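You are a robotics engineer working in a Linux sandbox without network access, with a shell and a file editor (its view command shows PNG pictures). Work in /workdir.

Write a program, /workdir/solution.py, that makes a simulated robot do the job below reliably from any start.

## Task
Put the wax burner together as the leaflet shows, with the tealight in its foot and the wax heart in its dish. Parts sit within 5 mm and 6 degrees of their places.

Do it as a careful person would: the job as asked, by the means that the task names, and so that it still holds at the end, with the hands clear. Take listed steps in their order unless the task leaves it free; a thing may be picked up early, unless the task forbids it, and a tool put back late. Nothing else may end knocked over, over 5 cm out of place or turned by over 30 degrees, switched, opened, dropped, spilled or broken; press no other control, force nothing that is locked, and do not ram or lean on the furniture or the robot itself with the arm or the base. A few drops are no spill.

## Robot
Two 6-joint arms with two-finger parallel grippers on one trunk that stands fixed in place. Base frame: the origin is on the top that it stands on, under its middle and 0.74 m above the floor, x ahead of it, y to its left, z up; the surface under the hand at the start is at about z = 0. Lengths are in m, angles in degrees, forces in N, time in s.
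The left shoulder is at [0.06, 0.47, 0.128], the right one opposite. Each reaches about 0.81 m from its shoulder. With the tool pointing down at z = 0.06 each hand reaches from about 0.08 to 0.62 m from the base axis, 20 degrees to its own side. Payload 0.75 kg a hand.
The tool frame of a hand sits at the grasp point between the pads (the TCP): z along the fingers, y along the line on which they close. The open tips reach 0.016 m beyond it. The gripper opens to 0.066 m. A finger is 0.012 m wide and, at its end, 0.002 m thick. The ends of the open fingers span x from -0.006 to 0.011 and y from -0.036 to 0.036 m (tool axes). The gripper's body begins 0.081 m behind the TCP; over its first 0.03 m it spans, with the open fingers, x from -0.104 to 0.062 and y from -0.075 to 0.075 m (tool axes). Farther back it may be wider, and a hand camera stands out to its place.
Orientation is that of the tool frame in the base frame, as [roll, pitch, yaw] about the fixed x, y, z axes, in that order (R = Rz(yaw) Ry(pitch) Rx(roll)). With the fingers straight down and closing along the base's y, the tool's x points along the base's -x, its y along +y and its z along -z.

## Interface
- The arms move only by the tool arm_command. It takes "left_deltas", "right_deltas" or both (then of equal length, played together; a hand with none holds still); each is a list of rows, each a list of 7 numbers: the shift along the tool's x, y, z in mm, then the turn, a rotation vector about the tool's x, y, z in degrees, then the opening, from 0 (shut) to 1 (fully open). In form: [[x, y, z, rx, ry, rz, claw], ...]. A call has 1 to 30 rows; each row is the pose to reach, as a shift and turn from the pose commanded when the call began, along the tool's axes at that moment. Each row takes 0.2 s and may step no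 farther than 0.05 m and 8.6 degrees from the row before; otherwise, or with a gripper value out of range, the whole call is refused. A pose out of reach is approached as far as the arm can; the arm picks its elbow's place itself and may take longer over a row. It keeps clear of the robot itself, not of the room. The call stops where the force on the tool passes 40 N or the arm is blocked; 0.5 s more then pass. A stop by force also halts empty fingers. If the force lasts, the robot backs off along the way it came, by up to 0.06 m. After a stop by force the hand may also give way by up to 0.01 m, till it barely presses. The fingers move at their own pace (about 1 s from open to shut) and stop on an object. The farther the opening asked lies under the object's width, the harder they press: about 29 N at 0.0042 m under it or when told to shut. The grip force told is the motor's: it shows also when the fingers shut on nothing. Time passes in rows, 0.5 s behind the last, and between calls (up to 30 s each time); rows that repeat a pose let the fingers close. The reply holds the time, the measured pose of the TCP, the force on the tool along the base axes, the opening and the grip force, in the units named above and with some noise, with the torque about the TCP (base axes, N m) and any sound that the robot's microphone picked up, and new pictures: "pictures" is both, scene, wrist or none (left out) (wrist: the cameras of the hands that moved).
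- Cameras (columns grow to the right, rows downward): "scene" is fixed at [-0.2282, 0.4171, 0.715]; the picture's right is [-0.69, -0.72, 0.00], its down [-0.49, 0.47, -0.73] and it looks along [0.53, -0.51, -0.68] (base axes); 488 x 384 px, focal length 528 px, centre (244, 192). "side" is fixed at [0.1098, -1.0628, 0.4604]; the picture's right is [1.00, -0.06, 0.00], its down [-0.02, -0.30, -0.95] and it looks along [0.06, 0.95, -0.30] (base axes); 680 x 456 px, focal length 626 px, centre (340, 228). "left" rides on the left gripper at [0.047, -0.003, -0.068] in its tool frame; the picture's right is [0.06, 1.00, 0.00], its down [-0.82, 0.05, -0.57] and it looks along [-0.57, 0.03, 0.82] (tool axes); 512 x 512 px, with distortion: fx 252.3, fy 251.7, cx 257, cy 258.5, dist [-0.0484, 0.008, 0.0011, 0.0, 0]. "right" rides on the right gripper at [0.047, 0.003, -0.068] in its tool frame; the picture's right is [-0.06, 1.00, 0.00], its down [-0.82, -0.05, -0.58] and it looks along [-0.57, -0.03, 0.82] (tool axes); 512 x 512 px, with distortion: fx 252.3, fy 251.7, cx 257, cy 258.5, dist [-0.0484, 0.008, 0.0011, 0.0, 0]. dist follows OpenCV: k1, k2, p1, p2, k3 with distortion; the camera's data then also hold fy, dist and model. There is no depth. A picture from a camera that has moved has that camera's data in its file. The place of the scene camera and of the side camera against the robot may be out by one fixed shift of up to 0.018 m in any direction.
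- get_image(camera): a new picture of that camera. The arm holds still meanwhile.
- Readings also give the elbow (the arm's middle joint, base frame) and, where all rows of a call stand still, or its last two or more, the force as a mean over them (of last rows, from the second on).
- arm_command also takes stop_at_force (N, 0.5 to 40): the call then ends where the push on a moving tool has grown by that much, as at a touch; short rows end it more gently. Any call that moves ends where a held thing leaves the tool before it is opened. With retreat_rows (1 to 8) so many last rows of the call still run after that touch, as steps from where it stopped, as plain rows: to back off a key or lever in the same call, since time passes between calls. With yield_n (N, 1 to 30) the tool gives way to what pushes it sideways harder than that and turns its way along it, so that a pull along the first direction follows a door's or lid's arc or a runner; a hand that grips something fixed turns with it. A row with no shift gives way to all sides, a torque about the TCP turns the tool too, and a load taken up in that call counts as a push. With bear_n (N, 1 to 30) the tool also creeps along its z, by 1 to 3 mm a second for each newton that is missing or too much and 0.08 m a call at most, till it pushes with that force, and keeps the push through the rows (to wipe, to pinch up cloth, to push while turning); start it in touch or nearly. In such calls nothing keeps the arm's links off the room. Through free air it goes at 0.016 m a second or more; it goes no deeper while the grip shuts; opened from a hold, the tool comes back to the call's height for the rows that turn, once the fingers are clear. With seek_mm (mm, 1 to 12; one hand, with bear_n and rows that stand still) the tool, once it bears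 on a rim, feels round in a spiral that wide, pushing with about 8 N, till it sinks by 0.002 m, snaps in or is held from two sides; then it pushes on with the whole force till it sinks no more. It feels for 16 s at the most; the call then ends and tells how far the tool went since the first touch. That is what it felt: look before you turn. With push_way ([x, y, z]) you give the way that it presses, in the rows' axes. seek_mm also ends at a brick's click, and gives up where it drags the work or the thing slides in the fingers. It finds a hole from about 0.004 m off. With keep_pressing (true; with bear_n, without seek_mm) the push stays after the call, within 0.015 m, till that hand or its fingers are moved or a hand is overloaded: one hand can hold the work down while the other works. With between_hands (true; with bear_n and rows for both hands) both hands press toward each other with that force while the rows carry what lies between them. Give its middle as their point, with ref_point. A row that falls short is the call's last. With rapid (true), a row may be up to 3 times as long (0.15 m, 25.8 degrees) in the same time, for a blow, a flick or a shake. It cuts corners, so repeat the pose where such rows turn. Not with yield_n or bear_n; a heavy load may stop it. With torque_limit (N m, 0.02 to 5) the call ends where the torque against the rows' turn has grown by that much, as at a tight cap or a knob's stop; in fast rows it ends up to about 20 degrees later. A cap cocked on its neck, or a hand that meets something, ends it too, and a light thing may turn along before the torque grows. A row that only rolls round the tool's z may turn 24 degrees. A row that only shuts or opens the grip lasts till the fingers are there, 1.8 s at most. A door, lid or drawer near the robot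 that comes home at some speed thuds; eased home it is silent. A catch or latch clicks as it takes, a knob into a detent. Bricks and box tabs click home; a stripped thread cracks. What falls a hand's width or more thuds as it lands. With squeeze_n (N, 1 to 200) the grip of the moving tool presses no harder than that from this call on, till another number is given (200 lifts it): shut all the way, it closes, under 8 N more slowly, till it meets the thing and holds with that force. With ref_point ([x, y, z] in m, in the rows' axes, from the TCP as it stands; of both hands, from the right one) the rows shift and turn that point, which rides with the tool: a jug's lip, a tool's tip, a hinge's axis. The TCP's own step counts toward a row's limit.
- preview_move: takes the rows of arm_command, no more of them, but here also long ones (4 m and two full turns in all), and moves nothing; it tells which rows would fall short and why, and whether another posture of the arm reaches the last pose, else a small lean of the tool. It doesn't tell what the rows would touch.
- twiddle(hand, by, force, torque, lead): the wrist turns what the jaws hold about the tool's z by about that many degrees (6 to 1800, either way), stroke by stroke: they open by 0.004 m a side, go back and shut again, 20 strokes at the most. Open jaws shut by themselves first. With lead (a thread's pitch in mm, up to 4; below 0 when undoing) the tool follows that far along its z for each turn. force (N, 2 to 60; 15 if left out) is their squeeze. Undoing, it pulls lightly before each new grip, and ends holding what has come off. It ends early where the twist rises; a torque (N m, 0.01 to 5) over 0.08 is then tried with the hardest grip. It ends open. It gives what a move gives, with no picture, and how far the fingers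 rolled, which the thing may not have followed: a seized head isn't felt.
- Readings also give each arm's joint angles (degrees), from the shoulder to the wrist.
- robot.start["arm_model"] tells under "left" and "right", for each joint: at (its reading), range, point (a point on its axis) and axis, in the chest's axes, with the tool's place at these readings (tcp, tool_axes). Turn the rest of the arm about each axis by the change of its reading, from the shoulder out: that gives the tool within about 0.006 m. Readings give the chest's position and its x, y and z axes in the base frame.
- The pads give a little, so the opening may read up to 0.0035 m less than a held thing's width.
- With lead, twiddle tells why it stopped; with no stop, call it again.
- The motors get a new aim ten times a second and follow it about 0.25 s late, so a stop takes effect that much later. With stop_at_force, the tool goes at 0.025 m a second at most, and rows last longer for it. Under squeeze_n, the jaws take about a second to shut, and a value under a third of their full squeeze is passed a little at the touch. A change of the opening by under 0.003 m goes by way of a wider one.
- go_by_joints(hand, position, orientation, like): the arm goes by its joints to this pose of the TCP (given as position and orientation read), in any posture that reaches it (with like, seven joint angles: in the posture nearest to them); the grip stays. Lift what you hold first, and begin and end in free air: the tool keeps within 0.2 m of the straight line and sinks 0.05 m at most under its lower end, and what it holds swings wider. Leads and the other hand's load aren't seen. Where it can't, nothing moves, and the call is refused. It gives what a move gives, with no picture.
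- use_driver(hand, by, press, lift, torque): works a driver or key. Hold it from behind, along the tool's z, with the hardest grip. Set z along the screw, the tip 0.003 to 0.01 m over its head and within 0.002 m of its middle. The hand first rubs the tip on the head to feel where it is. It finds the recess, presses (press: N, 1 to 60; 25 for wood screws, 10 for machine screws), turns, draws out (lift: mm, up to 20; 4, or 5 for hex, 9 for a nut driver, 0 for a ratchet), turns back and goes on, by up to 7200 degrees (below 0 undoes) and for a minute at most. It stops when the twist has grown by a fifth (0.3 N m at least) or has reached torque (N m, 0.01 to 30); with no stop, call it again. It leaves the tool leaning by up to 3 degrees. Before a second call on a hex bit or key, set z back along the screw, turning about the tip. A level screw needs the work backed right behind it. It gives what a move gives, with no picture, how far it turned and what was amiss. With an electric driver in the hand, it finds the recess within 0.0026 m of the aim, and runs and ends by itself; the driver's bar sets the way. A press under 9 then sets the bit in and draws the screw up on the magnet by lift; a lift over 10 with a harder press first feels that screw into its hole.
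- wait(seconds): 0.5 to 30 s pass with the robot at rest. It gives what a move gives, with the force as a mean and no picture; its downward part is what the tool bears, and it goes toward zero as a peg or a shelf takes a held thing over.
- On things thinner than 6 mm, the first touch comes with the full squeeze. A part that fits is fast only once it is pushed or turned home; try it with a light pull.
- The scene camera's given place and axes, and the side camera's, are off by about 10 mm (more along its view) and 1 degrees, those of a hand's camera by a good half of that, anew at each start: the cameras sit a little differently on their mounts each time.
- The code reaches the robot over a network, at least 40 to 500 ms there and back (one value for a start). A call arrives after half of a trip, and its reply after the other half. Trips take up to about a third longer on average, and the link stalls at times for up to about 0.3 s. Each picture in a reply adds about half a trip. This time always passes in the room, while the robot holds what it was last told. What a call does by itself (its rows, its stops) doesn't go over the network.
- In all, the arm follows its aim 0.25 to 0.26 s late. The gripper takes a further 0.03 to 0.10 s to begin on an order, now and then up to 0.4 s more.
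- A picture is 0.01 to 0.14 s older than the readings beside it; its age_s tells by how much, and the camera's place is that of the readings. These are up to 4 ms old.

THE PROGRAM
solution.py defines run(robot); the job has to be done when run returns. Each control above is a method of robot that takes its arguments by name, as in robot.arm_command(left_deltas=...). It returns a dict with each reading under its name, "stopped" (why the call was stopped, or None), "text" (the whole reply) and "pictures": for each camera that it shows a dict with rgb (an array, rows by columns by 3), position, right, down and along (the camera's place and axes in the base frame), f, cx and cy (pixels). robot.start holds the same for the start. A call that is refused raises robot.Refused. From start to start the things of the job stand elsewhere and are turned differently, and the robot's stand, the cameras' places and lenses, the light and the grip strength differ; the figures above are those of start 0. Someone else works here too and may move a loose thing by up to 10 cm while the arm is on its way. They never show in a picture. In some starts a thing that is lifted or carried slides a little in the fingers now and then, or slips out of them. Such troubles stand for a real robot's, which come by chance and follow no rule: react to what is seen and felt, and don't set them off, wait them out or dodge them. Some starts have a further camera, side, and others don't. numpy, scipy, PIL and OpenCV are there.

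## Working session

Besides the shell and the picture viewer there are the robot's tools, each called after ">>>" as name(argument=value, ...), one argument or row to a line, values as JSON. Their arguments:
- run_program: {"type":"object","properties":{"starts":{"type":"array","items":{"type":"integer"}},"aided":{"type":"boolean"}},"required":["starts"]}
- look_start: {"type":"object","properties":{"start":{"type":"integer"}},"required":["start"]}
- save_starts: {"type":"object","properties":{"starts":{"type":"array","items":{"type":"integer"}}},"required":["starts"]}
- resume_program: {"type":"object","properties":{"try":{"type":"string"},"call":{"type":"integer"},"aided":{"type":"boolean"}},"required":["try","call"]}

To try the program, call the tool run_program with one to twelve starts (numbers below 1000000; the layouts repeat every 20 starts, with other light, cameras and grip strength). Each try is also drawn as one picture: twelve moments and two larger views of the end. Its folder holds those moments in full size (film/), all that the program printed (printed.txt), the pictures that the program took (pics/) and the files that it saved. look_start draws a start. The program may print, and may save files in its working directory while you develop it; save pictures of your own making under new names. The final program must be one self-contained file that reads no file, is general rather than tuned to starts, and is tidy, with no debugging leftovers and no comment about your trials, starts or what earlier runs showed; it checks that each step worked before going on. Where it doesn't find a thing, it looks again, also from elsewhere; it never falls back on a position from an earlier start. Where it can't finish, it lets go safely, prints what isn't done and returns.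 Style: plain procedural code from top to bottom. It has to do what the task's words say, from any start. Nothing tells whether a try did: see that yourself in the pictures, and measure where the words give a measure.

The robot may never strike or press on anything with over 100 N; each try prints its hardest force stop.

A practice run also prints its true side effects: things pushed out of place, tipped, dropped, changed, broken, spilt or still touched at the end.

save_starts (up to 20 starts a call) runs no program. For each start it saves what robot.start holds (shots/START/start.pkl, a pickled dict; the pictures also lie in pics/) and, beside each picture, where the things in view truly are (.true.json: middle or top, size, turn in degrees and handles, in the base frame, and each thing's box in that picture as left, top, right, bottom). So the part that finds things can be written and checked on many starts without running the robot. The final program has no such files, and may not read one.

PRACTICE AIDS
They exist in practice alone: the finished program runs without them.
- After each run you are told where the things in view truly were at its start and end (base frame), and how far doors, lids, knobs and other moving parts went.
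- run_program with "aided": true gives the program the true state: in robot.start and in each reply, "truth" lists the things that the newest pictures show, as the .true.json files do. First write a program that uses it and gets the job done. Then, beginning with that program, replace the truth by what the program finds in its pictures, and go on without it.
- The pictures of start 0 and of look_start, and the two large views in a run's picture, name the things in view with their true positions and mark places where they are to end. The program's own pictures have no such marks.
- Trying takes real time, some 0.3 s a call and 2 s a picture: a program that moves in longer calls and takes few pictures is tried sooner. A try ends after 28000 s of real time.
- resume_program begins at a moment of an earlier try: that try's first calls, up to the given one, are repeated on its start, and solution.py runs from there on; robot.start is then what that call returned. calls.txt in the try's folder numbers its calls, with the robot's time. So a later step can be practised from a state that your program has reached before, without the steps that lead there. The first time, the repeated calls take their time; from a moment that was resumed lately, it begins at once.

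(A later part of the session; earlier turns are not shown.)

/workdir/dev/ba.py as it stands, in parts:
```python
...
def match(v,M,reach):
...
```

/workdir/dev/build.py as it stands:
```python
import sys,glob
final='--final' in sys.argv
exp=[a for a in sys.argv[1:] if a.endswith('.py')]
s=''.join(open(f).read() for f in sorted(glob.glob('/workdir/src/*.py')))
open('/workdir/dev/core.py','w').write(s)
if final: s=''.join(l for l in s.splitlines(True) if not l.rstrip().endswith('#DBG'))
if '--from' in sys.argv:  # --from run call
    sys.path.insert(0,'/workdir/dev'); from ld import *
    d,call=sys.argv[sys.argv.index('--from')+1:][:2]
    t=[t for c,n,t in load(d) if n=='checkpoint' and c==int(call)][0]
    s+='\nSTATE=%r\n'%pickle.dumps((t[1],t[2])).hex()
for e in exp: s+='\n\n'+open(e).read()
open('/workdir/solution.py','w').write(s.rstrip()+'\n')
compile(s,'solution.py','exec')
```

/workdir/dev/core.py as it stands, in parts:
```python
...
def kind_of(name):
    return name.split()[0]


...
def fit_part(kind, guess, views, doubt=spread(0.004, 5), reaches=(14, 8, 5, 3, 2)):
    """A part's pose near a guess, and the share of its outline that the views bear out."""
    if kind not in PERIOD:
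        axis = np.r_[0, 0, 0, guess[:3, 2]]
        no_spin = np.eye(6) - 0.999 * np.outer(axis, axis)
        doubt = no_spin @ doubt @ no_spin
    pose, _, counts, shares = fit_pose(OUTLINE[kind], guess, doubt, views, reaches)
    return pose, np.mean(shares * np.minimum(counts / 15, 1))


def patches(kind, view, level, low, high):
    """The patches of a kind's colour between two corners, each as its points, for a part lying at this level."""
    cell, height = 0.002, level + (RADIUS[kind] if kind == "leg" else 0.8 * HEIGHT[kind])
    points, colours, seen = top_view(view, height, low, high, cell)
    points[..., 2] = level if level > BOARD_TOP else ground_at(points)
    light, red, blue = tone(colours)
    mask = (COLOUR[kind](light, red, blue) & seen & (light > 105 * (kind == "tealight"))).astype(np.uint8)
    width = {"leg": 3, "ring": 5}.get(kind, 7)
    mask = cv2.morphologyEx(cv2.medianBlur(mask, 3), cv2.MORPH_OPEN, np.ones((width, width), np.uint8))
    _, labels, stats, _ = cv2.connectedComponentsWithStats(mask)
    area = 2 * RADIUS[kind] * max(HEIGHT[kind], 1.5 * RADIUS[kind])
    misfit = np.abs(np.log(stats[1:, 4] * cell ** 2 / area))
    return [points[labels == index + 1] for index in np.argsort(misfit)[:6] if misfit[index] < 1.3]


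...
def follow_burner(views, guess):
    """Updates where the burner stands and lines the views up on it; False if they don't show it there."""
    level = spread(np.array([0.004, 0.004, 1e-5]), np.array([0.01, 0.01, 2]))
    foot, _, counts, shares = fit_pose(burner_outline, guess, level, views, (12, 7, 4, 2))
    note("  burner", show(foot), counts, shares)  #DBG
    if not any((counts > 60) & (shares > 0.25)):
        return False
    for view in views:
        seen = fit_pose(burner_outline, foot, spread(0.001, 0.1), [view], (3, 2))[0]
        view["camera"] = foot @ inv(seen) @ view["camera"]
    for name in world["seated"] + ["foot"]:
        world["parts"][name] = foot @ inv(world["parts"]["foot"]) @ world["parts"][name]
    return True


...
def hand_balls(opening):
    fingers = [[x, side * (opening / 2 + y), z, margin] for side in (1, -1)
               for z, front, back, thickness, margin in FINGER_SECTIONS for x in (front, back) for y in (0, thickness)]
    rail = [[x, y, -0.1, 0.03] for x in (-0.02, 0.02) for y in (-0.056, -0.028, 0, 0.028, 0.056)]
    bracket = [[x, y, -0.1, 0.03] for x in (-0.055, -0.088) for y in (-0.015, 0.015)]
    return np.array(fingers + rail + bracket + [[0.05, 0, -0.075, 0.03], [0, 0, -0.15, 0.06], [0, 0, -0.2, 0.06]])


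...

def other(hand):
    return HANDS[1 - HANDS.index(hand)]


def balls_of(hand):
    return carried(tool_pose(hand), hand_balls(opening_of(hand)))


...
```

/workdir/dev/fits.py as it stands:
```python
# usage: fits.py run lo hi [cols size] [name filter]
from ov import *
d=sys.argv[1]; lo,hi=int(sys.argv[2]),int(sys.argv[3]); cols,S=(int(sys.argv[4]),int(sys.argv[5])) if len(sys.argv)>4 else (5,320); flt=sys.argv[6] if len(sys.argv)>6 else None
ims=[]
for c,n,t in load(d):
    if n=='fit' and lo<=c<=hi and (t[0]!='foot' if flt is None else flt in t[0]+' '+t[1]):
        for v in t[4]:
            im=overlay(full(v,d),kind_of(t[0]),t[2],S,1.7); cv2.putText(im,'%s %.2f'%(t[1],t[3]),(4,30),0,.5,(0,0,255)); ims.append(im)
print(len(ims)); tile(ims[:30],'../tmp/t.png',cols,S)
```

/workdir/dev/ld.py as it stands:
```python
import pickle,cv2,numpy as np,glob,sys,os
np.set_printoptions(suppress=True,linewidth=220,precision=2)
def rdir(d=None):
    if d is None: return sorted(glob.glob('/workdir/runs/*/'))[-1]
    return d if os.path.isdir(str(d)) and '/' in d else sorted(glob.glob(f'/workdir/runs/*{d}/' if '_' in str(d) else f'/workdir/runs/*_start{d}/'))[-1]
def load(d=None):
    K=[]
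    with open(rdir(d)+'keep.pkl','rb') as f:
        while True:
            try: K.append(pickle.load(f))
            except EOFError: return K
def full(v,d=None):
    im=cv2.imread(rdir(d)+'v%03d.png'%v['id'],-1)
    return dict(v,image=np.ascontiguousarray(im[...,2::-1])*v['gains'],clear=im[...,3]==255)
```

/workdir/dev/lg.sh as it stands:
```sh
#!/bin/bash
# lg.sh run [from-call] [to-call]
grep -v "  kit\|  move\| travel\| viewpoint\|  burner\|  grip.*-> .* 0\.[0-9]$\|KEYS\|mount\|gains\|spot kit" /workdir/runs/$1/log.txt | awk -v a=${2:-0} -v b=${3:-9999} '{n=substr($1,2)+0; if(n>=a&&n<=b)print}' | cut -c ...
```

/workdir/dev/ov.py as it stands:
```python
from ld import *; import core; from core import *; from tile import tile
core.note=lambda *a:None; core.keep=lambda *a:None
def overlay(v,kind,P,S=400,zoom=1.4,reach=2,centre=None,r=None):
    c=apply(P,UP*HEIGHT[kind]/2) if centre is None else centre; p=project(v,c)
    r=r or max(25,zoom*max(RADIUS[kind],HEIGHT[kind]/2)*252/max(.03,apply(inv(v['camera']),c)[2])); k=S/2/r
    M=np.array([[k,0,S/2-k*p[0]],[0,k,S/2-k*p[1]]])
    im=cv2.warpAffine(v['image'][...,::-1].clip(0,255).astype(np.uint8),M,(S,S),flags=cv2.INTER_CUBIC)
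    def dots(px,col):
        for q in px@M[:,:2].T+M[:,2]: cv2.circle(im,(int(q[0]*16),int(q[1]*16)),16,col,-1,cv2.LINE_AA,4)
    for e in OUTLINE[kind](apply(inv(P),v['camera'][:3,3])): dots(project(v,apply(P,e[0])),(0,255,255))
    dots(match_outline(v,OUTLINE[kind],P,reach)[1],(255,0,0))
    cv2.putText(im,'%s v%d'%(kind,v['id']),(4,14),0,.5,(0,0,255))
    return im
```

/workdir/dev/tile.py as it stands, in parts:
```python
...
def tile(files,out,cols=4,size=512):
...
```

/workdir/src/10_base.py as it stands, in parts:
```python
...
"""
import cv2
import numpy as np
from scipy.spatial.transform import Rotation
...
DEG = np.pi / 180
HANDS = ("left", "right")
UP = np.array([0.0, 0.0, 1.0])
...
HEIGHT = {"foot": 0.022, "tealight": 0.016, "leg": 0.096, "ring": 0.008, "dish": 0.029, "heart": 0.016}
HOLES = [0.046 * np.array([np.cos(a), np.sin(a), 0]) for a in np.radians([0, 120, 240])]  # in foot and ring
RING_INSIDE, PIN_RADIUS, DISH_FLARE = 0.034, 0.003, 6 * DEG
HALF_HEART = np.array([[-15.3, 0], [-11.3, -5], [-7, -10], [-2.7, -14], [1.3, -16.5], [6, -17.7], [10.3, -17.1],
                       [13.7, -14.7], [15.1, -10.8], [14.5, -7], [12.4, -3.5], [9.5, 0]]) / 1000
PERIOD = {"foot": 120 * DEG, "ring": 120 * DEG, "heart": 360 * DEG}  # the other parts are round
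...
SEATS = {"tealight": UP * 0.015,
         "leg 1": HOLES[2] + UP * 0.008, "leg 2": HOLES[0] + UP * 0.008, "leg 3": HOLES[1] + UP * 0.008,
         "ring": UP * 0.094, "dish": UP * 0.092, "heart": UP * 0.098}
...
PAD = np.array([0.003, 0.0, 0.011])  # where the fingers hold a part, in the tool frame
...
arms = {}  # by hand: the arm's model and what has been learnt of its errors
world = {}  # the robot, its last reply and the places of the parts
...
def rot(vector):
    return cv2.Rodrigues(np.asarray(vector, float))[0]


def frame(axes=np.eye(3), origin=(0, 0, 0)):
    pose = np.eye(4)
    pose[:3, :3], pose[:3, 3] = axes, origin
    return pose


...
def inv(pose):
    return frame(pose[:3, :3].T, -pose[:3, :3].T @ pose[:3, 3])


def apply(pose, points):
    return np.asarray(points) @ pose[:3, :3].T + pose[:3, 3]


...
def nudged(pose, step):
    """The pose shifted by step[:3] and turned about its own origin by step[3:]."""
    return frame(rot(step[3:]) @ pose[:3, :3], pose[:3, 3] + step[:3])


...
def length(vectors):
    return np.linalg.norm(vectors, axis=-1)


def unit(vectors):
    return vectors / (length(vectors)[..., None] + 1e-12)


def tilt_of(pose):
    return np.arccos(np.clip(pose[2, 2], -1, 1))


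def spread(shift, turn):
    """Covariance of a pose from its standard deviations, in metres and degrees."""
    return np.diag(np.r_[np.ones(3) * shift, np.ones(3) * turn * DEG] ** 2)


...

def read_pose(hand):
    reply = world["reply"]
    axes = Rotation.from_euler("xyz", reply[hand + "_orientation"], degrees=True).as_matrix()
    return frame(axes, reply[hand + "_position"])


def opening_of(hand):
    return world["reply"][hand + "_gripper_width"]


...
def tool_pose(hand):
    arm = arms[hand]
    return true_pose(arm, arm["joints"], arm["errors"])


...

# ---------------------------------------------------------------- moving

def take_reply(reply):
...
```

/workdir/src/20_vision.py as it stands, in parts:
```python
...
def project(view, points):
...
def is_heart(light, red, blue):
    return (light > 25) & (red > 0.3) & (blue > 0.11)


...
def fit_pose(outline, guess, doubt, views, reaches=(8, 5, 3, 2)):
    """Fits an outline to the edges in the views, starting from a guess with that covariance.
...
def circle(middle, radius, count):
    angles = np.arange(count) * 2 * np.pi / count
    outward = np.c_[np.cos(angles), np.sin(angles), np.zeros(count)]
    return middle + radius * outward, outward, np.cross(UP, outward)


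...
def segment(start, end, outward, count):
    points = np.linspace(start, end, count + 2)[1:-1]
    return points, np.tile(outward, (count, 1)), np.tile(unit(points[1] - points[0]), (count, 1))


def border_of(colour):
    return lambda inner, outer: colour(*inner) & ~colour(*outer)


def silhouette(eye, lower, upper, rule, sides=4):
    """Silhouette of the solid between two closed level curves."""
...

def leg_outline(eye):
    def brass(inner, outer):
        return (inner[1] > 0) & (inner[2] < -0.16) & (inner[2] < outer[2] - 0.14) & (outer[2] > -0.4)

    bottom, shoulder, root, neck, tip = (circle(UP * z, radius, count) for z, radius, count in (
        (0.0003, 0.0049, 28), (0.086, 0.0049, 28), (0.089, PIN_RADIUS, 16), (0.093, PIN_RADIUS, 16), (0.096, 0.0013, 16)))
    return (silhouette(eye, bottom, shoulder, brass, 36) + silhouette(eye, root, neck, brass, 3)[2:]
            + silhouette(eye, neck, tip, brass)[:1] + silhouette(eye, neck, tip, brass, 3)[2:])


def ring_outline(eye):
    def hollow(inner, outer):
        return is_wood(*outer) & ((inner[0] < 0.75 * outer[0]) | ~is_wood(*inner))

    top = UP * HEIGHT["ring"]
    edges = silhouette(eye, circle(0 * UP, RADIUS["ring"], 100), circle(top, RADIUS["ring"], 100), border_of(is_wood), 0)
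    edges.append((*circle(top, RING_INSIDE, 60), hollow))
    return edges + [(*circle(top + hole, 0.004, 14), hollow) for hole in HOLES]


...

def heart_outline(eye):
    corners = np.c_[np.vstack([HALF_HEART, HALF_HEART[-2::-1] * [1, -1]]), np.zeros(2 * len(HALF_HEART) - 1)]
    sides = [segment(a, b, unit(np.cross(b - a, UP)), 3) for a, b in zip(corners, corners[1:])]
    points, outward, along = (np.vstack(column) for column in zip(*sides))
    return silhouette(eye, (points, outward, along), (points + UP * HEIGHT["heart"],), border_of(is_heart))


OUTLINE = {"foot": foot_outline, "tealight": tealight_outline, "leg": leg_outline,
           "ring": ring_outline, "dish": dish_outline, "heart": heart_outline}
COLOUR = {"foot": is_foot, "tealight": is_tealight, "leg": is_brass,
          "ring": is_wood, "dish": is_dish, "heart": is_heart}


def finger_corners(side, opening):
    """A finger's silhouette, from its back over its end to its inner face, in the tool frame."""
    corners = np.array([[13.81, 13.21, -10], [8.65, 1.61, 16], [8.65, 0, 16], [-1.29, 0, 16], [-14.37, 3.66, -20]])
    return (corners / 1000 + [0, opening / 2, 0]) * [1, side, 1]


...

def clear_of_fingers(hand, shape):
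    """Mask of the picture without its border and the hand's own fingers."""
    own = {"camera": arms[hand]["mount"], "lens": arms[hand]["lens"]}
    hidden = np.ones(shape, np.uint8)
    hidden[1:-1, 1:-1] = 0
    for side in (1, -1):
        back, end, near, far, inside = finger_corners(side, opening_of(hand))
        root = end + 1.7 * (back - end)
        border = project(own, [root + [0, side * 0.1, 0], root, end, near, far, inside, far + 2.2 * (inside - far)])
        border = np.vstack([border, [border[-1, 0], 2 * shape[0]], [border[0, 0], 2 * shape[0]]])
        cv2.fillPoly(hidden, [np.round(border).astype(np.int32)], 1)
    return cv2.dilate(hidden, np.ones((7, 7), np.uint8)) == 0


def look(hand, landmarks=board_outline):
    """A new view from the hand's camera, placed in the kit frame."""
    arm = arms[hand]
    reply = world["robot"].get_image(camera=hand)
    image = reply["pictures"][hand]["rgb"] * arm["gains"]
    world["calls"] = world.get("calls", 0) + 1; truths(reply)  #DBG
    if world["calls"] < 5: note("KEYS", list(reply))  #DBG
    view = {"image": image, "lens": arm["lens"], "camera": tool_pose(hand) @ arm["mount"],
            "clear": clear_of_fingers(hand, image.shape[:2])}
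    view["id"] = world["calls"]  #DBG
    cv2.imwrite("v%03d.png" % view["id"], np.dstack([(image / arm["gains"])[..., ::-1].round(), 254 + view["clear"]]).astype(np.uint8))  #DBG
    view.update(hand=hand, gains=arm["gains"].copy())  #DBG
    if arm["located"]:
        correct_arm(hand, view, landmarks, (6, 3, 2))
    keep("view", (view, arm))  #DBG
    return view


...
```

View /workdir/tmp/t.png

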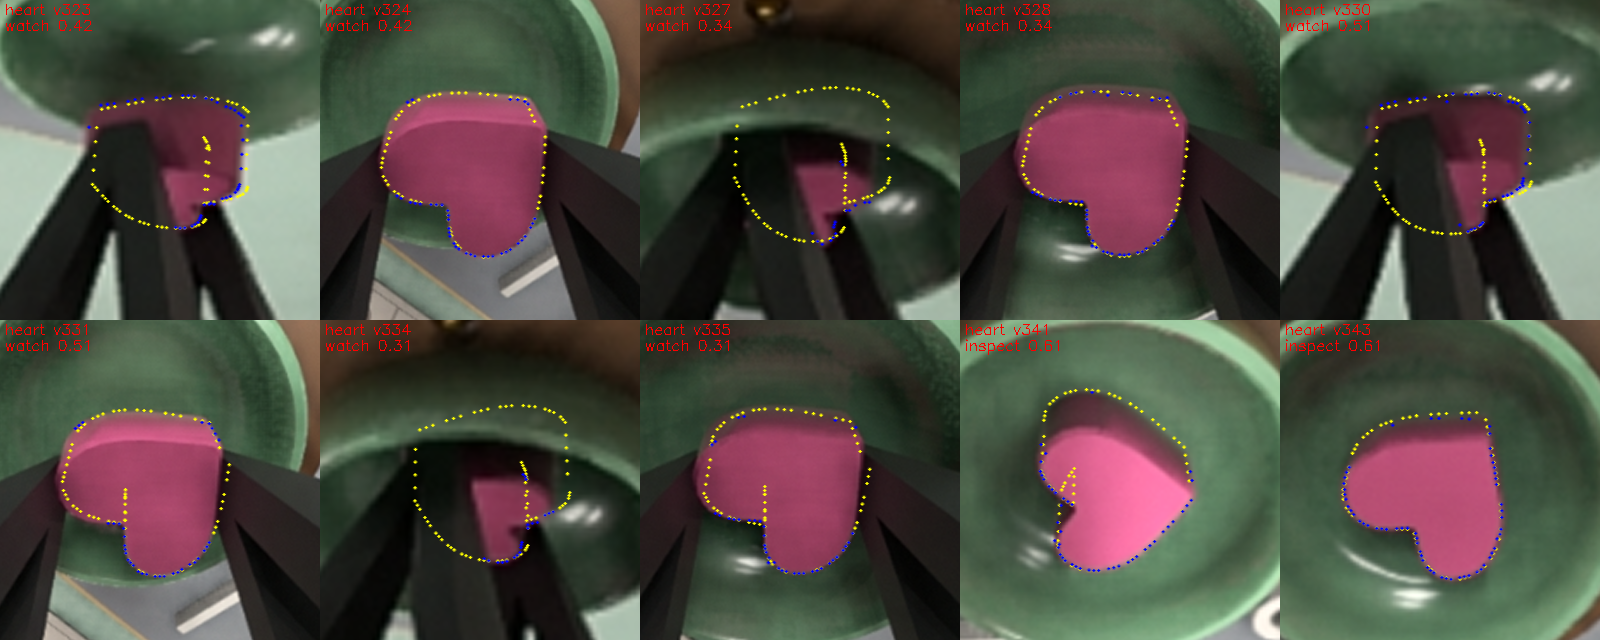

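```bash
cd /workdir && cat > dev/ed.py <<'E'
def sub(f,a,b,n=1):
    f='/workdir/src/'+{'1':'10_base','2':'20_vision','3':'30_find','4':'40_plan','5':'50_job'}[str(f)]+'.py'
    s=open(f).read(); assert a in s,(f,a); open(f,'w').write(s.replace(a,b,n))
def swap(f,start,end,new):
    f='/workdir/src/'+{'1':'10_base','2':'20_vision','3':'30_find','4':'40_plan','5':'50_job'}[str(f)]+'.py'
    s=open(f).read(); a=s.index(start); b=s.index(end,a+1) if end else len(s); open(f,'w').write(s[:a]+new+s[b:])
E
cd dev && python3 - <<'E'
from ed import *
swap(2,'def leg_outline(','def ring_outline','''def leg_outline(eye, sunk=0.0):
    """A leg with its pin, without the length that is sunk in a hole."""
    def brass(inner, outer):
        return (inner[1] > 0) & (inner[2] < -0.16) & (inner[2] < outer[2] - 0.14) & (outer[2] > -0.4)

    bottom, shoulder = (circle(UP * z, 0.0049, 28) for z in (sunk, 0.086))
    root, neck, tip = (circle(UP * z, radius, 16) for z, radius in ((0.089, 0.003), (0.093, 0.003), (0.096, 0.0013)))
    top, end, *sides = silhouette(eye, bottom, shoulder, brass, 36)
    point, _, *taper = silhouette(eye, neck, tip, brass, 3)
    return [top, *sides, point, *taper, *silhouette(eye, root, neck, brass, 3)[2:]] + [end] * (sunk == 0)


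''')
sub(1,'RING_INSIDE, PIN_RADIUS, DISH_FLARE = 0.034, 0.003, 6 * DEG','RING_INSIDE, DISH_FLARE = 0.034, 6 * DEG')
sub(3,'''    pose, _, counts, shares = fit_pose(OUTLINE[kind], guess''','''    sunk = kind == "leg" and guess[2, 2] > 0.9 and guess[2, 3] < 0.03
    pose, _, counts, shares = fit_pose(partial(leg_outline, sunk=0.02) if sunk else OUTLINE[kind], guess''')
sub(1,'import cv2\n','from functools import partial\n\nimport cv2\n')
swap(4,'def other(hand)','def balls_of','')
sub(1,'def read_pose(hand)','''def other(hand):
    return HANDS[1 - HANDS.index(hand)]


def read_pose(hand)''')
sub(1,'''# ---------------------------------------------------------------- moving
''','''def finger_balls(side, opening):
    """A finger's corners in the tool frame, each with the room that it is given."""
    return np.array([[x, side * (opening / 2 + y), z, room] for z, front, back, thickness, room in FINGER_SECTIONS
                     for x in (front, back) for y in (0, thickness)])


# ---------------------------------------------------------------- moving
''')
sub(4,'''    fingers = [[x, side * (opening / 2 + y), z, margin] for side in (1, -1)
               for z, front, back, thickness, margin in FINGER_SECTIONS for x in (front, back) for y in (0, thickness)]
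''','''    fingers = [*finger_balls(1, opening), *finger_balls(-1, opening)]
''')
swap(2,'def clear_of_fingers','def look(','''def clear_of_fingers(hand, view):
    """Mask of the picture without its border and the fingers of either hand."""
    own, rows = dict(view, camera=arms[hand]["mount"]), len(view["image"])
    hidden = np.ones(view["image"].shape[:2], np.uint8)
    hidden[1:-1, 1:-1] = 0
    for side in (1, -1):
        back, end, near, far, inside = finger_corners(side, opening_of(hand))
        root = end + 1.7 * (back - end)
        border = project(own, [root + [0, side * 0.1, 0], root, end, near, far, inside, far + 2.2 * (inside - far)])
        border = np.vstack([border, [border[-1, 0], 2 * rows], [border[0, 0], 2 * rows]])
        cv2.fillPoly(hidden, [np.round(border).astype(np.int32)], 1)
        corners = apply(tool_pose(other(hand)), finger_balls(side, opening_of(other(hand)))[:, :3])
        if all(arm["located"] for arm in arms.values()) and apply(inv(view["camera"]), corners)[:, 2].min() > 0.03:
            cv2.fillPoly(hidden, [cv2.convexHull(np.round(project(view, corners)).astype(np.int32))], 1)
    return cv2.dilate(hidden, np.ones((7, 7), np.uint8)) == 0


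''')
sub(2,'''"camera": tool_pose(hand) @ arm["mount"],
            "clear": clear_of_fingers(hand, image.shape[:2])}
''','''"camera": tool_pose(hand) @ arm["mount"]}
    view["clear"] = clear_of_fingers(hand, view)
''')
E
python3 build.py && cat > ev.py <<'E'
# ev.py what kind runs... : refit saved views, compare with TRUE lines
from ov import *; import re
W={'tealight':.0368,'leg':.0088,'ring':.021,'dish':.0035,'heart':.0305}
def trues(d):
    T=[]
    for l in open(rdir(d)+'log.txt'):
        m=re.match(r'\[(\d+)\] +TRUE (.*) \[(.*)\] yaw (\S+) tilt (\S+)',l)
        if m: T.append((int(m[1]),m[2].split()[-1],np.array(m[3].split(),float)/1000,float(m[4])+90,float(m[5])))
    return T
def cases(d,what,kind):
    T=trues(d); K=load(d); A={t[0]['id']:t[1] for c,n,t in K if n=='view'}
    for c,n,t in K:
        if n=='fit' and t[1]==what and kind_of(t[0])==kind:
            mid=apply(t[2],UP*HEIGHT[kind]/2); tr=[x for x in T if x[0]<=c and x[1]==kind and length(x[2]-mid)<.02]
            if tr: yield c,t,[dict(full(v,d),arm=A[v['id']]) for v in t[4]],tr[-1]
def err(kind,P,tr):
    yaw=(np.arctan2(P[1,0],P[0,0])/DEG-tr[3]+60)%120-60 if kind in PERIOD else 0
    return np.r_[(apply(P,UP*HEIGHT[kind]/2)-tr[2])*1000,tilt_of(P)/DEG-tr[4],yaw]
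def masked(views,kind,P):
    h=int(np.argmin([length(v['camera'][:3,3]-P[:3,3]) for v in views])); o=dict(views[1-h]); tool=views[h]['camera']@inv(views[h]['arm']['mount'])
    hid=np.zeros((512,512),np.uint8)
    for s in(1,-1): cv2.fillPoly(hid,[cv2.convexHull(np.round(project(o,apply(tool,finger_balls(s,W[kind])[:,:3]))).astype(np.int32))],1)
    o['clear']=o['clear']&(cv2.dilate(hid,np.ones((7,7),np.uint8))==0)
    return [views[h],o],tool
if __name__=='__main__':
    what,kinds=sys.argv[1],sys.argv[2].split(','); rng=np.random.default_rng(0)
    for kind in kinds:
        R={}
        for d in sys.argv[3:]:
            for c,t,views,tr in cases(d,what,kind):
                g=frame(rot(UP*np.arctan2(t[2][1,0],t[2][0,0])),tr[2]-UP*HEIGHT[kind]/2) if tr[4]<8 else t[2]
                g=nudged(g,rng.normal(size=6)*np.r_[[.001]*3,[1*DEG]*3])
                V={'old':(t[2],t[3])}
                if what=='watch':
                    m,tool=masked(views,kind,t[2])
                    V['mask']=fit_part(kind,g,m); V['own']=fit_part(kind,g,m[:1]); V['own2']=fit_part(kind,g,m[:1],spread(.004,.5))
                else: V['new']=fit_part(kind,g,views,spread(.008,10))
                for k,(P,s) in V.items(): R.setdefault((k,'low' if what=='watch' and tr[2][2]-HEIGHT[kind]/2<.009+SEATS[t[0]][2]+.01 else 'high'),[]).append(np.r_[err(kind,P,tr),s])
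        for k in sorted(R,key=lambda k:k[::-1]):
            e=np.array(R[k]); print(kind,*k,len(e),'rms',np.sqrt((e[:,:5]**2).mean(0)).round(1),'max',abs(e[:,:5]).max(0).round(1),'score',e[:,5].min().round(2),e[:,5].mean().round(2))
E
export OMP_NUM_THREADS=1; python3 ev.py watch heart,leg,dish,ring,tealight 013_start{1,4,7,12}; python3 ev.py inspect leg 013_start{1,4,7,12}
```

```text
heart mask high 23 rms [1.5 0.6 1.3 2.  2.7] max [3.1 1.6 2.5 6.4 7.9] score 0.45 0.58
heart old high 23 rms [1.4 0.7 1.4 2.  1.6] max [2.8 1.8 2.6 4.5 5.6] score 0.39 0.54
heart own high 23 rms [1.  0.4 0.9 2.1 1.7] max [2.  1.2 1.3 3.7 4.5] score 0.53 0.67
heart own2 high 23 rms [1.  0.5 0.8 2.  1.9] max [1.8 1.  1.2 4.9 5.3] score 0.48 0.65
heart mask low 23 rms [2.  2.9 2.9 2.4 2.8] max [3.1 4.9 4.4 5.9 4.5] score 0.25 0.35
heart old low 23 rms [1.9 2.2 2.6 3.6 2.6] max [3.1 4.9 4.1 8.6 5.9] score 0.29 0.39
heart own low 23 rms [3.  3.5 4.2 6.1 3.9] max [ 6.   5.6  9.  14.   7.5] score 0.4 0.56
heart own2 low 23 rms [3.2 3.4 4.9 2.4 2.6] max [ 7.2  6.  11.3  5.3  5.2] score 0.17 0.49
leg mask high 26 rms [1.5 1.2 1.3 1.1 0. ] max [7.5 5.6 4.6 4.7 0. ] score 0.0 0.83
leg old high 26 rms [2.7 1.6 1.6 1.5 0. ] max [9.8 5.8 7.2 4.9 0. ] score 0.0 0.63
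leg own high 26 rms [0.6 0.8 1.  1.1 0. ] max [2.1 2.1 3.1 4.7 0. ] score 0.0 0.83
leg own2 high 26 rms [0.9 1.6 1.6 1.6 0. ] max [2.2 5.4 3.9 4.7 0. ] score 0.0 0.8
leg mask low 23 rms [0.4 0.5 0.8 0.8 0. ] max [0.7 1.  1.6 1.5 0. ] score 0.75 0.9
leg old low 23 rms [0.4 0.6 1.4 1.6 0. ] max [0.9 1.2 2.9 4.1 0. ] score 0.47 0.6
leg own low 23 rms [0.6 0.7 0.6 0.9 0. ] max [1.1 1.8 1.2 1.9 0. ] score 0.82 0.88
leg own2 low 23 rms [0.6 0.8 0.7 0.8 0. ] max [1.2 1.9 2.  1.8 0. ] score 0.63 0.87
dish mask high 3 rms [0.6 0.4 0.8 0.8 0. ] max [0.8 0.4 1.  1.2 0. ] score 0.71 0.75
dish old high 3 rms [0.6 0.4 0.8 0.8 0. ] max [0.7 0.5 1.  1.2 0. ] score 0.57 0.65
dish own high 3 rms [1.8 1.1 1.7 2.  0. ] max [2.8 1.8 2.4 3.1 0. ] score 0.79 0.8
dish own2 high 3 rms [1.2 0.4 2.3 0.6 0. ] max [1.5 0.5 3.6 1.  0. ] score 0.74 0.79
dish mask low 3 rms [0.8 0.3 0.5 0.3 0. ] max [1.1 0.5 0.8 0.4 0. ] score 0.63 0.71
dish old low 3 rms [1.2 0.2 0.5 0.9 0. ] max [1.5 0.2 0.7 1.5 0. ] score 0.6 0.66
dish own low 3 rms [1.1 0.9 2.2 1.9 0. ] max [1.8 1.3 2.9 3.3 0. ] score 0.73 0.76
dish own2 low 3 rms [0.6 0.6 1.4 0.8 0. ] max [1.  1.  2.5 0.9 0. ] score 0.74 0.81
ring mask high 2 rms [0.2 0.3 0.7 1.  0.5] max [0.2 0.3 0.9 1.4 0.7] score 0.52 0.56
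ring old high 2 rms [0.3 0.4 0.8 0.8 0.3] max [0.3 0.4 1.1 1.1 0.4] score 0.53 0.53
ring own high 2 rms [0.4 0.6 3.  3.  1.2] max [0.5 0.9 4.2 3.9 1.5] score 0.62 0.63
ring own2 high 2 rms [0.4 0.5 1.1 0.5 0.2] max [0.4 0.7 1.3 0.6 0.3] score 0.59 0.65
ring mask low 2 rms [0.1 0.4 0.5 1.3 0.3] max [0.2 0.5 0.6 1.8 0.3] score 0.61 0.64
ring old low 2 rms [0.1 0.4 0.6 1.  0.3] max [0.2 0.4 0.6 1.5 0.3] score 0.56 0.6
ring own low 2 rms [0.4 1.3 3.7 4.3 0.7] max [0.6 1.4 3.8 5.  0.7] score 0.62 0.64
ring own2 low 2 rms [0.3 1.8 2.9 2.3 0.3] max [0.4 2.  3.  2.7 0.4] score 0.57 0.59
tealight mask high 4 rms [0.6 0.7 0.9 2.4 0. ] max [1.1 1.2 1.7 3.5 0. ] score 0.57 0.6
tealight old high 4 rms [0.4 0.5 0.2 2.1 0. ] max [0.6 1.  0.3 3.3 0. ] score 0.6 0.66
tealight own high 4 rms [0.8 0.5 1.2 1.8 0. ] max [1.1 0.7 1.8 3.  0. ] score 0.79 0.82
tealight own2 high 4 rms [0.6 1.  2.1 1.2 0. ] max [0.9 1.6 3.1 2.3 0. ] score 0.76 0.85
tealight mask low 4 rms [0.7 0.8 0.9 3.  0. ] max [1.  1.5 1.  4.7 0. ] score 0.68 0.76
tealight old low 4 rms [0.7 0.7 0.7 2.7 0. ] max [1.  1.3 1.  4.1 0. ] score 0.67 0.73
tealight own low 4 rms [0.8 0.6 0.8 2.2 0. ] max [1.3 0.7 1.3 3.1 0. ] score 0.88 0.89
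tealight own2 low 4 rms [1.  0.9 2.5 2.4 0. ] max [1.6 1.2 3.9 4.2 0. ] score 0.81 0.86
leg new high 36 rms [0.2 0.5 0.9 0.2 0. ] max [0.6 2.6 2.1 0.3 0. ] score 0.86 0.9
leg old high 36 rms [0.5 0.7 2.6 2.3 0. ] max [1.5 1.9 5.5 5.9 0. ] score 0.59 0.71
```

```bash
cd /workdir/dev && export OMP_NUM_THREADS=1 && W=150 ./lg.sh 013_start4 340 | grep -v "approach" | head -30; cat > t1.py <<'E'
from ev import *
ims=[]
for d,cs in (('013_start7',(244,248,276,331,401,432)),('013_start12',(244,248))):
  for c,t,views,tr in cases(d,'watch','heart'):
    if c in cs:
        m,tool=masked(views,'heart',t[2]); g=frame(rot(UP*tr[3]*DEG),tr[2]-UP*.008)
        P,s=fit_part('heart',g,m[:1]); print(c,err('heart',P,tr),s)
        ims.append(overlay(m[0],'heart',P,400,1.4))
tile(ims,'../tmp/t.png',4,400)
E
python3 t1.py
```

```text
[340]    TRUE brass leg [-28  43  87] yaw -102.0 tilt 6
[341]   WATCH leg 3 [ -2.09 -10.68  21.52] 1.15 -0.0 score 0.0 slid (0.0 0.0 0.0 | 0.0 0.0 0.0) w 9.0
[344]    TRUE brass leg [-28  56  57] yaw -95.0 tilt 10
[345]   WATCH leg 3 [-15.35  16.08  -5.18] 9.06 0.0 score 0.67 slid (-12.3 8.8 4.1 | 5.6 2.2 -0.0) w 9.0
[345]   PECK leg 3 1 True felt [-3.07  7.27 -9.32]
[347]    TRUE brass leg [-27  56  87] yaw -95.0 tilt 10
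[348]   WATCH leg 3 [-15.05  15.62  25.  ] 8.84 -0.0 score 0.72 slid (-12.5 8.7 4.4 | 5.3 2.1 -0.0) w 9.0
[351]    TRUE brass leg [-23 -39  65] yaw -90.0 tilt 0
[351]    TRUE brass leg [-16  42  79] yaw -96.0 tilt 11
[351]    TRUE large pink wax heart [136 -80  15] yaw -96.0 tilt 29
[352]   WATCH leg 3 [-7.3  -1.01 14.89] 6.14 -0.0 score 0.43 slid (-4.0 4.6 8.2 | 2.3 2.5 -0.2) w 9.0
[352]   PECK leg 3 2 False felt [-3.33 -5.64  6.7 ]
[354]    TRUE brass leg [-16  43  93] yaw -96.0 tilt 11
[355]   WATCH leg 3 [-8.75  1.77 22.27] 9.83 -0.0 score 0.39 slid (-4.9 6.5 0.9 | 6.8 4.2 -0.5) w 9.0
[358]    TRUE brass leg [-14  43  78] yaw -91.0 tilt 15
[359]   WATCH leg 3 [-10.69  -4.12  14.56] 13.97 -0.0 score 0.53 slid (-2.7 3.9 8.4 | 3.1 5.2 -0.8) w 9.0
[359]   PECK leg 3 3 False felt [-8.04 -8.03  6.12]
[361]    TRUE brass leg [-14  42  92] yaw -91.0 tilt 15
[362]   WATCH leg 3 [-10.8   -4.69  28.72] 13.83 0.0 score 0.45 slid (-2.8 3.9 8.1 | 2.9 5.1 -0.8) w 9.0
[365]    TRUE brass leg [-10  42  76] yaw -85.0 tilt 25
[366]   WATCH leg 3 [-14.17  -3.51  16.14] 24.43 0.0 score 0.7 slid (-7.7 6.8 4.7 | 7.6 10.6 -3.3) w 9.0
[366]   PECK leg 3 4 False felt [ -6.46 -10.36  11.42]
[368]    TRUE white tealight [ 0  0 32] yaw 89.0 tilt 0
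[368]    TRUE brass leg [-11  44  86] yaw -86.0 tilt 24
[369]   WATCH leg 3 [-14.96  -2.2   26.73] 23.97 -0.0 score 0.66 slid (-7.3 7.3 4.9 | 8.0 10.2 -3.3) w 9.0
[372]    TRUE brass leg [-17  44  65] yaw -51.0 tilt 50
[373]   WATCH leg 3 [-28.34 -26.8   18.01] 49.59 0.0 score 0.65 slid (-0.3 -0.0 -0.2 | 0.1 0.1 -0.2) w 9.0
[373]   PECK leg 3 5 False felt [-28.05 -26.76  18.24]
[375]    TRUE brass leg [-18  45  72] yaw -51.0 tilt 50
[376]   WATCH leg 3 [-28.73 -26.01  25.16] 49.81 0.0 score 0.68 slid (-0.2 -0.1 -0.2 | 0.0 0.5 -0.4) w 9.0
244 [ 1.04 -0.53  1.02 -0.78  0.85] 0.7962962962962963
248 [ 2.65  3.94 -3.2   0.98 -1.93] 0.7307692307692307
276 [ 2.58  3.24 -3.34 -1.47 -2.69] 0.7222222222222222
331 [-0.11  0.35  0.9  -0.09 -0.76] 0.5967741935483871
401 [ 0.6  -0.37  0.38  0.42  0.3 ] 0.41509433962264153
432 [-1.82  0.07 -0.61  3.36 -0.94] 0.7358490566037735
244 [-0.24 -1.17  1.02  1.66  3.05] 0.6065573770491803
248 [-1.86  1.95 -0.11 10.79 -5.91] 0.6071428571428571
```

View /workdir/tmp/t.png

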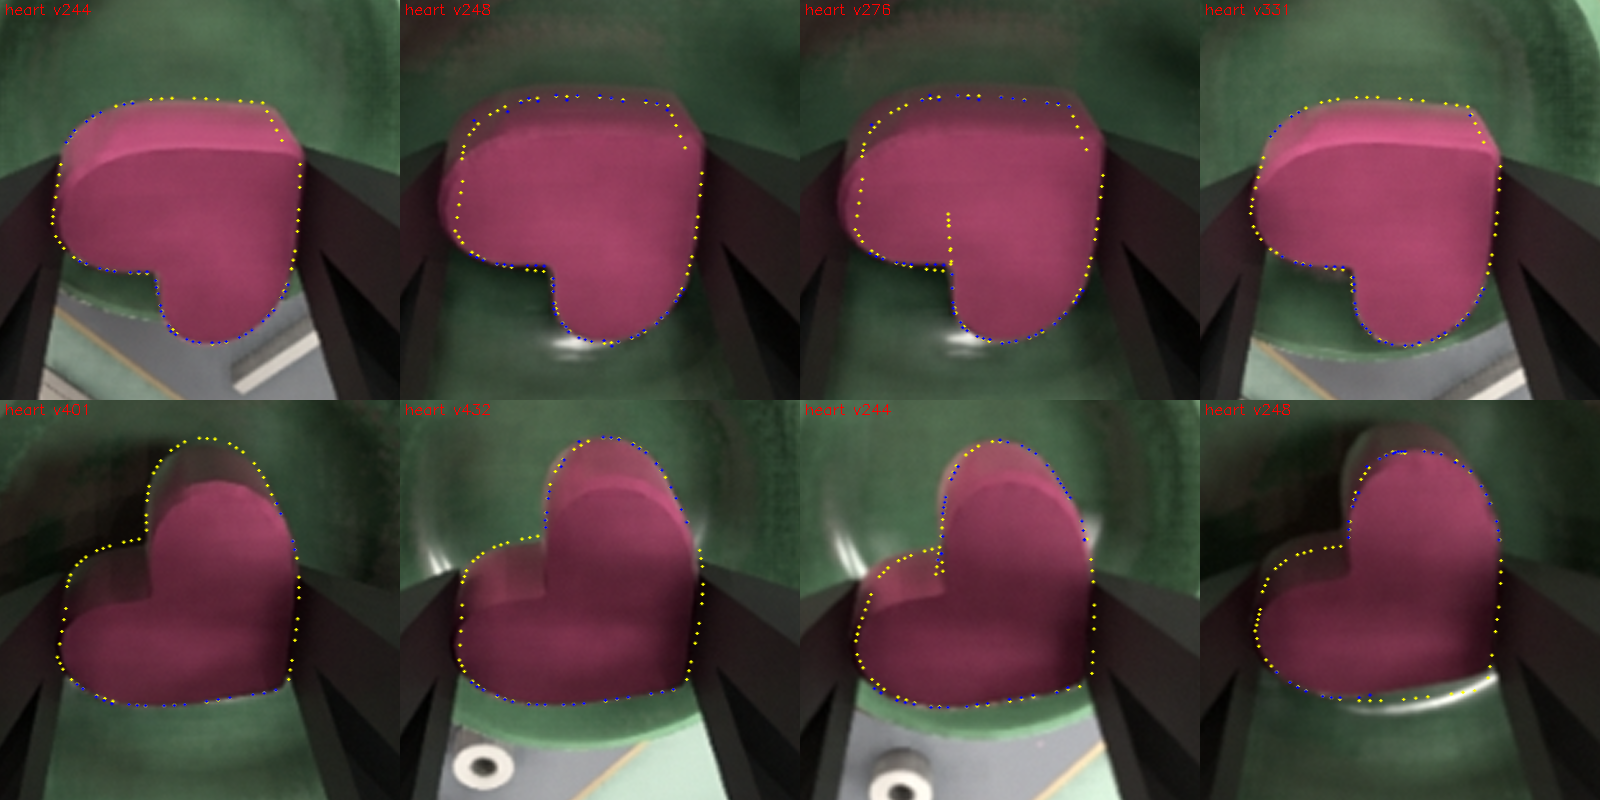

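```bash
cd /workdir/dev && export OMP_NUM_THREADS=1 && awk '{n=substr($1,2)+0; if(n>=326&&n<=341)print}' ../runs/013_start4/log.txt | cut -c1-170; python3 fits.py 013_start4 331 346 4 400
```

```text
[326]   move left (-21.7 37.2 88.7 | 177.4 1.8 -119.4) miss (-0.1 -0.6 1.1 | 0.0 0.1 0.2) F [0.4, -1.0, -0.2] w 30.5
[327]   kit left [78] [0.64] tool moved (0.0 0.0 0.0 | -0.0 -0.0 0.0)
[327]   approach (-21.5 37.4 19.7 | -2.5 -1.7 -60.6) 0.85 miss [-1.14 -0.36 -1.22]
[328]   grip left 0.0 -> 9.0 18.3
[329]   move left (-21.7 36.6 119.9 | 177.4 1.7 -119.6) miss (0.2 -0.7 -3.0 | 0.1 0.0 0.1) F [2.2, -5.2, 0.3] w 9.0
[329]  travel left height 131.86 gap 20.3
[330]   move left (-21.1 35.9 118.9 | 180.0 0.0 -120.7) miss (-0.1 -0.5 0.6 | 0.0 -0.1 0.4) F [0.9, 0.3, -1.9] w 9.0
[330]  viewpoint right leg 3 2.76
[330]  travel right height 134.85 gap 21.81
[332]   move right (-118.3 -78.9 134.8 | -149.2 23.4 123.7) miss (0.1 0.1 -0.4 | -0.0 0.0 0.0) F [-0.7, 0.5, 0.4] w 65.8
[333]    TRUE brass leg [-23  39  96] yaw -92.0 tilt 3
[333]   kit left [95] [0.82] tool moved (0.1 -0.0 0.0 | -0.0 -0.0 0.0)
[334]   kit right [54] [0.32] tool moved (-0.1 0.1 0.1 | -0.1 0.1 -0.0)
[334]   burner (-0.5 0.1 9.0 | -0.0 -0.0 -1.0) [ 32 202] [0.49 0.53]
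[334]   WATCH leg 3 [ 5.88 -5.15 29.73] 2.28 0.0 score 0.39 slid (7.0 -3.0 -3.5 | 1.0 2.2 0.0) w 9.0
[335]   move left (-29.0 42.3 110.7 | 178.9 2.2 -118.9) miss (0.3 0.6 -0.2 | 0.2 0.2 2.2) F [-0.2, -0.6, -1.6] w 9.0
[336]   move left (-29.0 42.3 90.7 | 178.9 2.2 -118.9) miss (2.7 -3.6 11.0 | -1.1 -0.5 2.3) F [2.0, -1.8, 8.5] w 9.0
[337]    TRUE brass leg [-28  43  79] yaw -100.0 tilt 7
[337]   kit left [77] [0.73] tool moved (0.0 0.0 -0.1 | -0.0 -0.0 0.0)
[338]   kit right [55] [0.33] tool moved (0.1 0.2 0.2 | -0.0 0.0 -0.0)
[338]   burner (-1.2 -0.3 9.0 | -0.0 -0.0 -2.3) [ 14 155] [0.21 0.4 ]
[338]   WATCH leg 3 [ 12.68 -12.35   0.71] 4.04 -0.0 score 0.24 slid (11.1 -6.0 -10.6 | 4.8 2.2 0.0) w 9.0
[338]   PECK leg 3 0 False felt [ 1.56 -6.35 11.34]
[339]   move left (-26.2 38.7 112.2 | 177.8 2.7 -121.2) miss (0.1 -0.2 -0.9 | 0.1 0.0 0.1) F [2.4, -5.6, 0.3] w 9.0
[340]    TRUE brass leg [-28  43  87] yaw -102.0 tilt 6
[340]   kit left [83] [0.77] tool moved (-0.0 -0.0 -0.1 | 0.0 -0.0 -0.0)
[341]   kit right [53] [0.31] tool moved (-0.0 0.1 -0.0 | -0.0 0.0 0.0)
[341]   burner (-4.6 -1.5 9.0 | -0.0 -0.0 -4.5) [  7 102] [0.1  0.27]
[341]   WATCH leg 3 [ -2.09 -10.68  21.52] 1.15 -0.0 score 0.0 slid (0.0 0.0 0.0 | 0.0 0.0 0.0) w 9.0
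8
```

View /workdir/tmp/t.png

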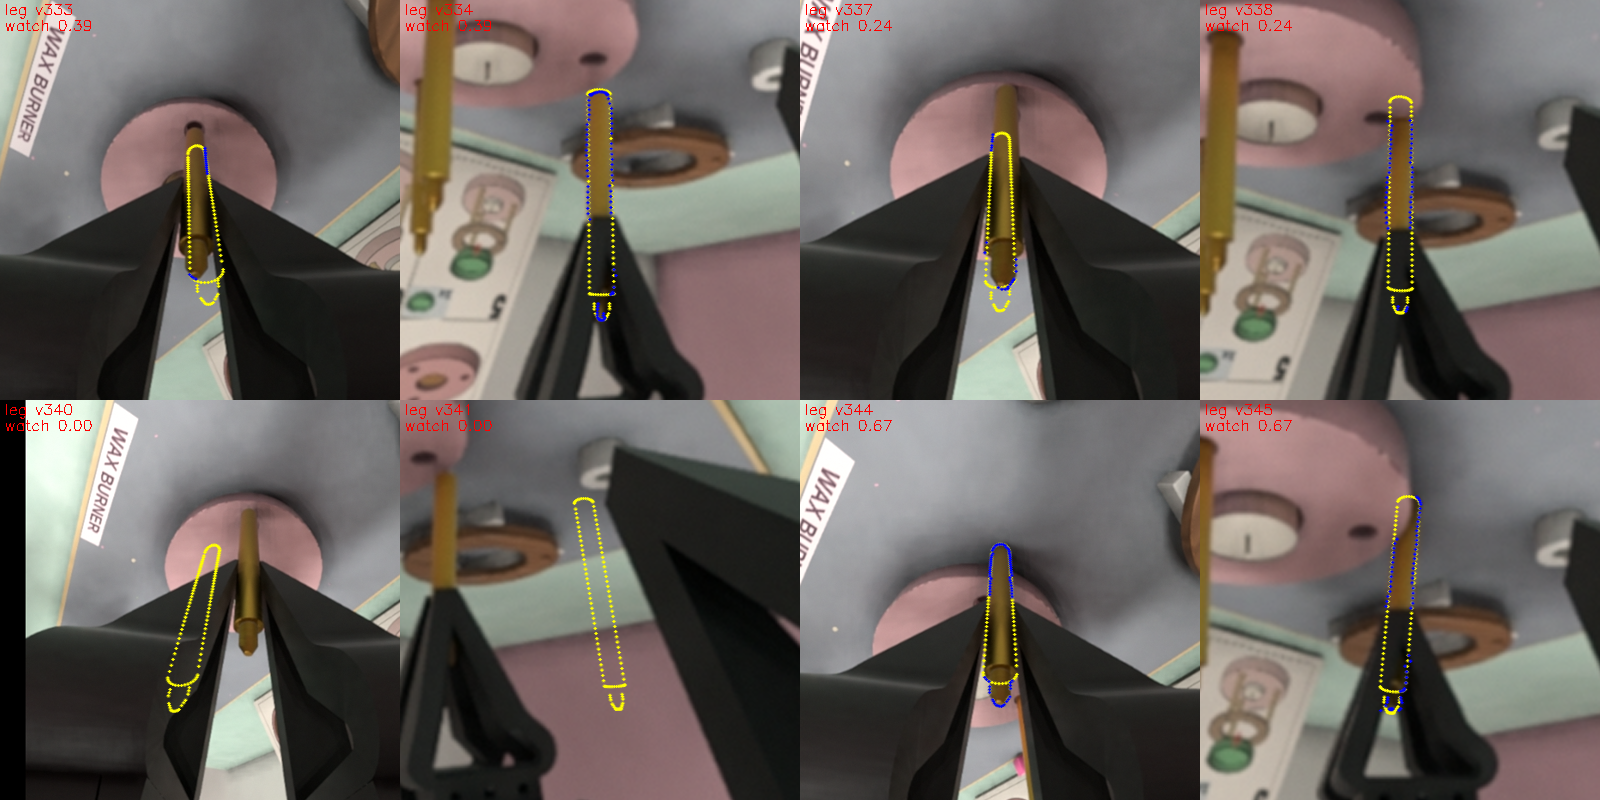

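```bash
cd /workdir/dev && export OMP_NUM_THREADS=1 && python3 - <<'E'
from ld import *
K=load('013_start4')
for c,n,t in K:
    if n=='fit' and t[1]=='watch' and c>300 and c<346: print(c,np.linalg.svd(t[4][0]['camera'][:3,:3])[1].round(4).tolist())
from ed import *
sub(3,'''    for name in world["seated"] + ["foot"]:
        world["parts"][name] = foot @ inv(world["parts"]["foot"]) @ world["parts"][name]
''','''    change = foot @ inv(world["parts"]["foot"])
    world["parts"].update({name: change @ world["parts"][name] for name in world["seated"]}, foot=foot)
''')
swap(2,'def heart_outline','OUTLINE = ','''def heart_outline(eye):
    corners = np.c_[np.vstack([HALF_HEART, HALF_HEART[-2::-1] * [1, -1]]), np.zeros(2 * len(HALF_HEART) - 1)]
    sides = [segment(a, b, unit(np.cross(b - a, UP)), 4) for a, b in zip(corners, corners[1:])]
    points, outward, along = (np.vstack(column) for column in zip(*sides))
    top, facing = points + UP * HEIGHT["heart"], (unit(eye - points) * outward).sum(1)
    far, near = facing < 0, facing > 0.2
    return [(top[far], outward[far] + UP, along[far], border_of(is_heart)),
            (top[near], outward[near], along[near], lambda inner, outer: is_heart(*inner) & (outer[1] > 0.2)),
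            (points[near], outward[near] - UP, along[near], lambda inner, outer: (inner[1] > 0.2) & (outer[1] < 0.12))]


''')
sub(3,'''def patches(''','''def fit_held(kind, tool, guess, views):
    """Like fit_part for a held part, which can only slide and swing in the plane between the fingers."""
    lever = np.eye(6)
    lever[:3, 3:] = np.cross(np.eye(3), guess[:3, 3] - apply(tool, PAD)).T
    lever = lever @ np.kron(np.eye(2), tool[:3, :3])
    return fit_part(kind, guess, views, lever @ spread(np.array([0.003, 0.0004, 0.003]), np.array([1, 5, 1])) @ lever.T)


def patches(''')
E
python3 build.py; cat > t1.py <<'E'
from ev import *
import re
ims=[];R={}
for d in ('013_start7','013_start12'):
  L=open(rdir(d)+'log.txt').read()
  for c,t,views,tr in cases(d,'watch','heart'):
        m,tool=masked(views,'heart',t[2])
        sl=np.array(re.search(r'\[%d\] +WATCH.*slid \((.*)\)'%c,L)[1].replace('|','').split(),float)*np.r_[[.001]*3,[DEG]*3]
        g=nudged(t[2],-sl); low=tr[2][2]<.125
        V={'guess':(g,0),'own':fit_part('heart',g,m[:1]),'both':fit_part('heart',g,m),'held own':fit_held('heart',tool,g,m[:1]),'held both':fit_held('heart',tool,g,m)}
        for k,(P,s) in V.items(): R.setdefault((low,k),[]).append(np.r_[err('heart',P,tr),s])
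        if c in (244,248,276,331,401,432): ims.append(overlay(m[0],'heart',V['held own'][0],400,1.4))
for k in sorted(R):
    e=np.array(R[k]); print(*k,len(e),'rms',np.sqrt((e[:,:5]**2).mean(0)).round(1),'max',abs(e[:,:5]).max(0).round(1),'score',e[:,5].min().round(2),e[:,5].mean().round(2))
tile(ims,'../tmp/t.png',4,400)
E
python3 t1.py; python3 ev.py inspect heart 013_start{7,12}
```

```text
307 [1.0005, 0.9996, 0.9988]
311 [1.0015, 0.9989, 0.9964]
334 [1.0131, 0.99, 0.9679]
338 [1.04, 0.9704, 0.9069]
341 [1.1248, 0.9139, 0.7458]
345 [1.0, 1.0, 1.0]
False both 23 rms [0.9 0.9 1.3 1.3 0.9] max [1.8 1.8 2.5 3.3 2.2] score 0.6 0.78
False guess 23 rms [1.5 0.8 1.3 2.6 1.1] max [2.8 2.9 2.3 5.6 2.8] score 0.0 0.0
False held both 23 rms [1.  0.8 1.3 1.8 0.7] max [1.9 1.6 2.5 3.5 2.2] score 0.6 0.76
False held own 23 rms [0.8 0.4 0.5 2.4 1. ] max [1.4 0.8 1.  3.6 2.4] score 0.78 0.91
False own 23 rms [0.8 0.4 0.5 2.1 1. ] max [1.3 0.8 1.1 4.1 1.9] score 0.75 0.92
True both 23 rms [1.  0.7 1.1 1.9 1.3] max [2.  1.6 2.8 4.  3.1] score 0.38 0.51
True guess 23 rms [1.3 0.5 1.3 3.1 1.6] max [2.5 1.1 2.3 5.8 5.4] score 0.0 0.0
True held both 23 rms [1.1 0.5 1.1 1.4 1.8] max [2.2 1.3 2.7 2.5 5.9] score 0.33 0.48
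True held own 23 rms [0.7 0.5 0.7 1.4 1.9] max [1.7 1.  1.9 2.4 5.5] score 0.54 0.69
True own 23 rms [0.7 0.7 0.7 1.6 2.2] max [1.3 1.7 1.5 3.5 4.1] score 0.57 0.74
heart new high 7 rms [0.4 0.5 0.5 2.5 0.7] max [0.8 0.7 0.9 4.  1.6] score 0.87 0.91
heart old high 7 rms [0.3 0.5 0.5 2.1 0.7] max [0.5 0.8 0.7 3.5 1.3] score 0.61 0.69
```

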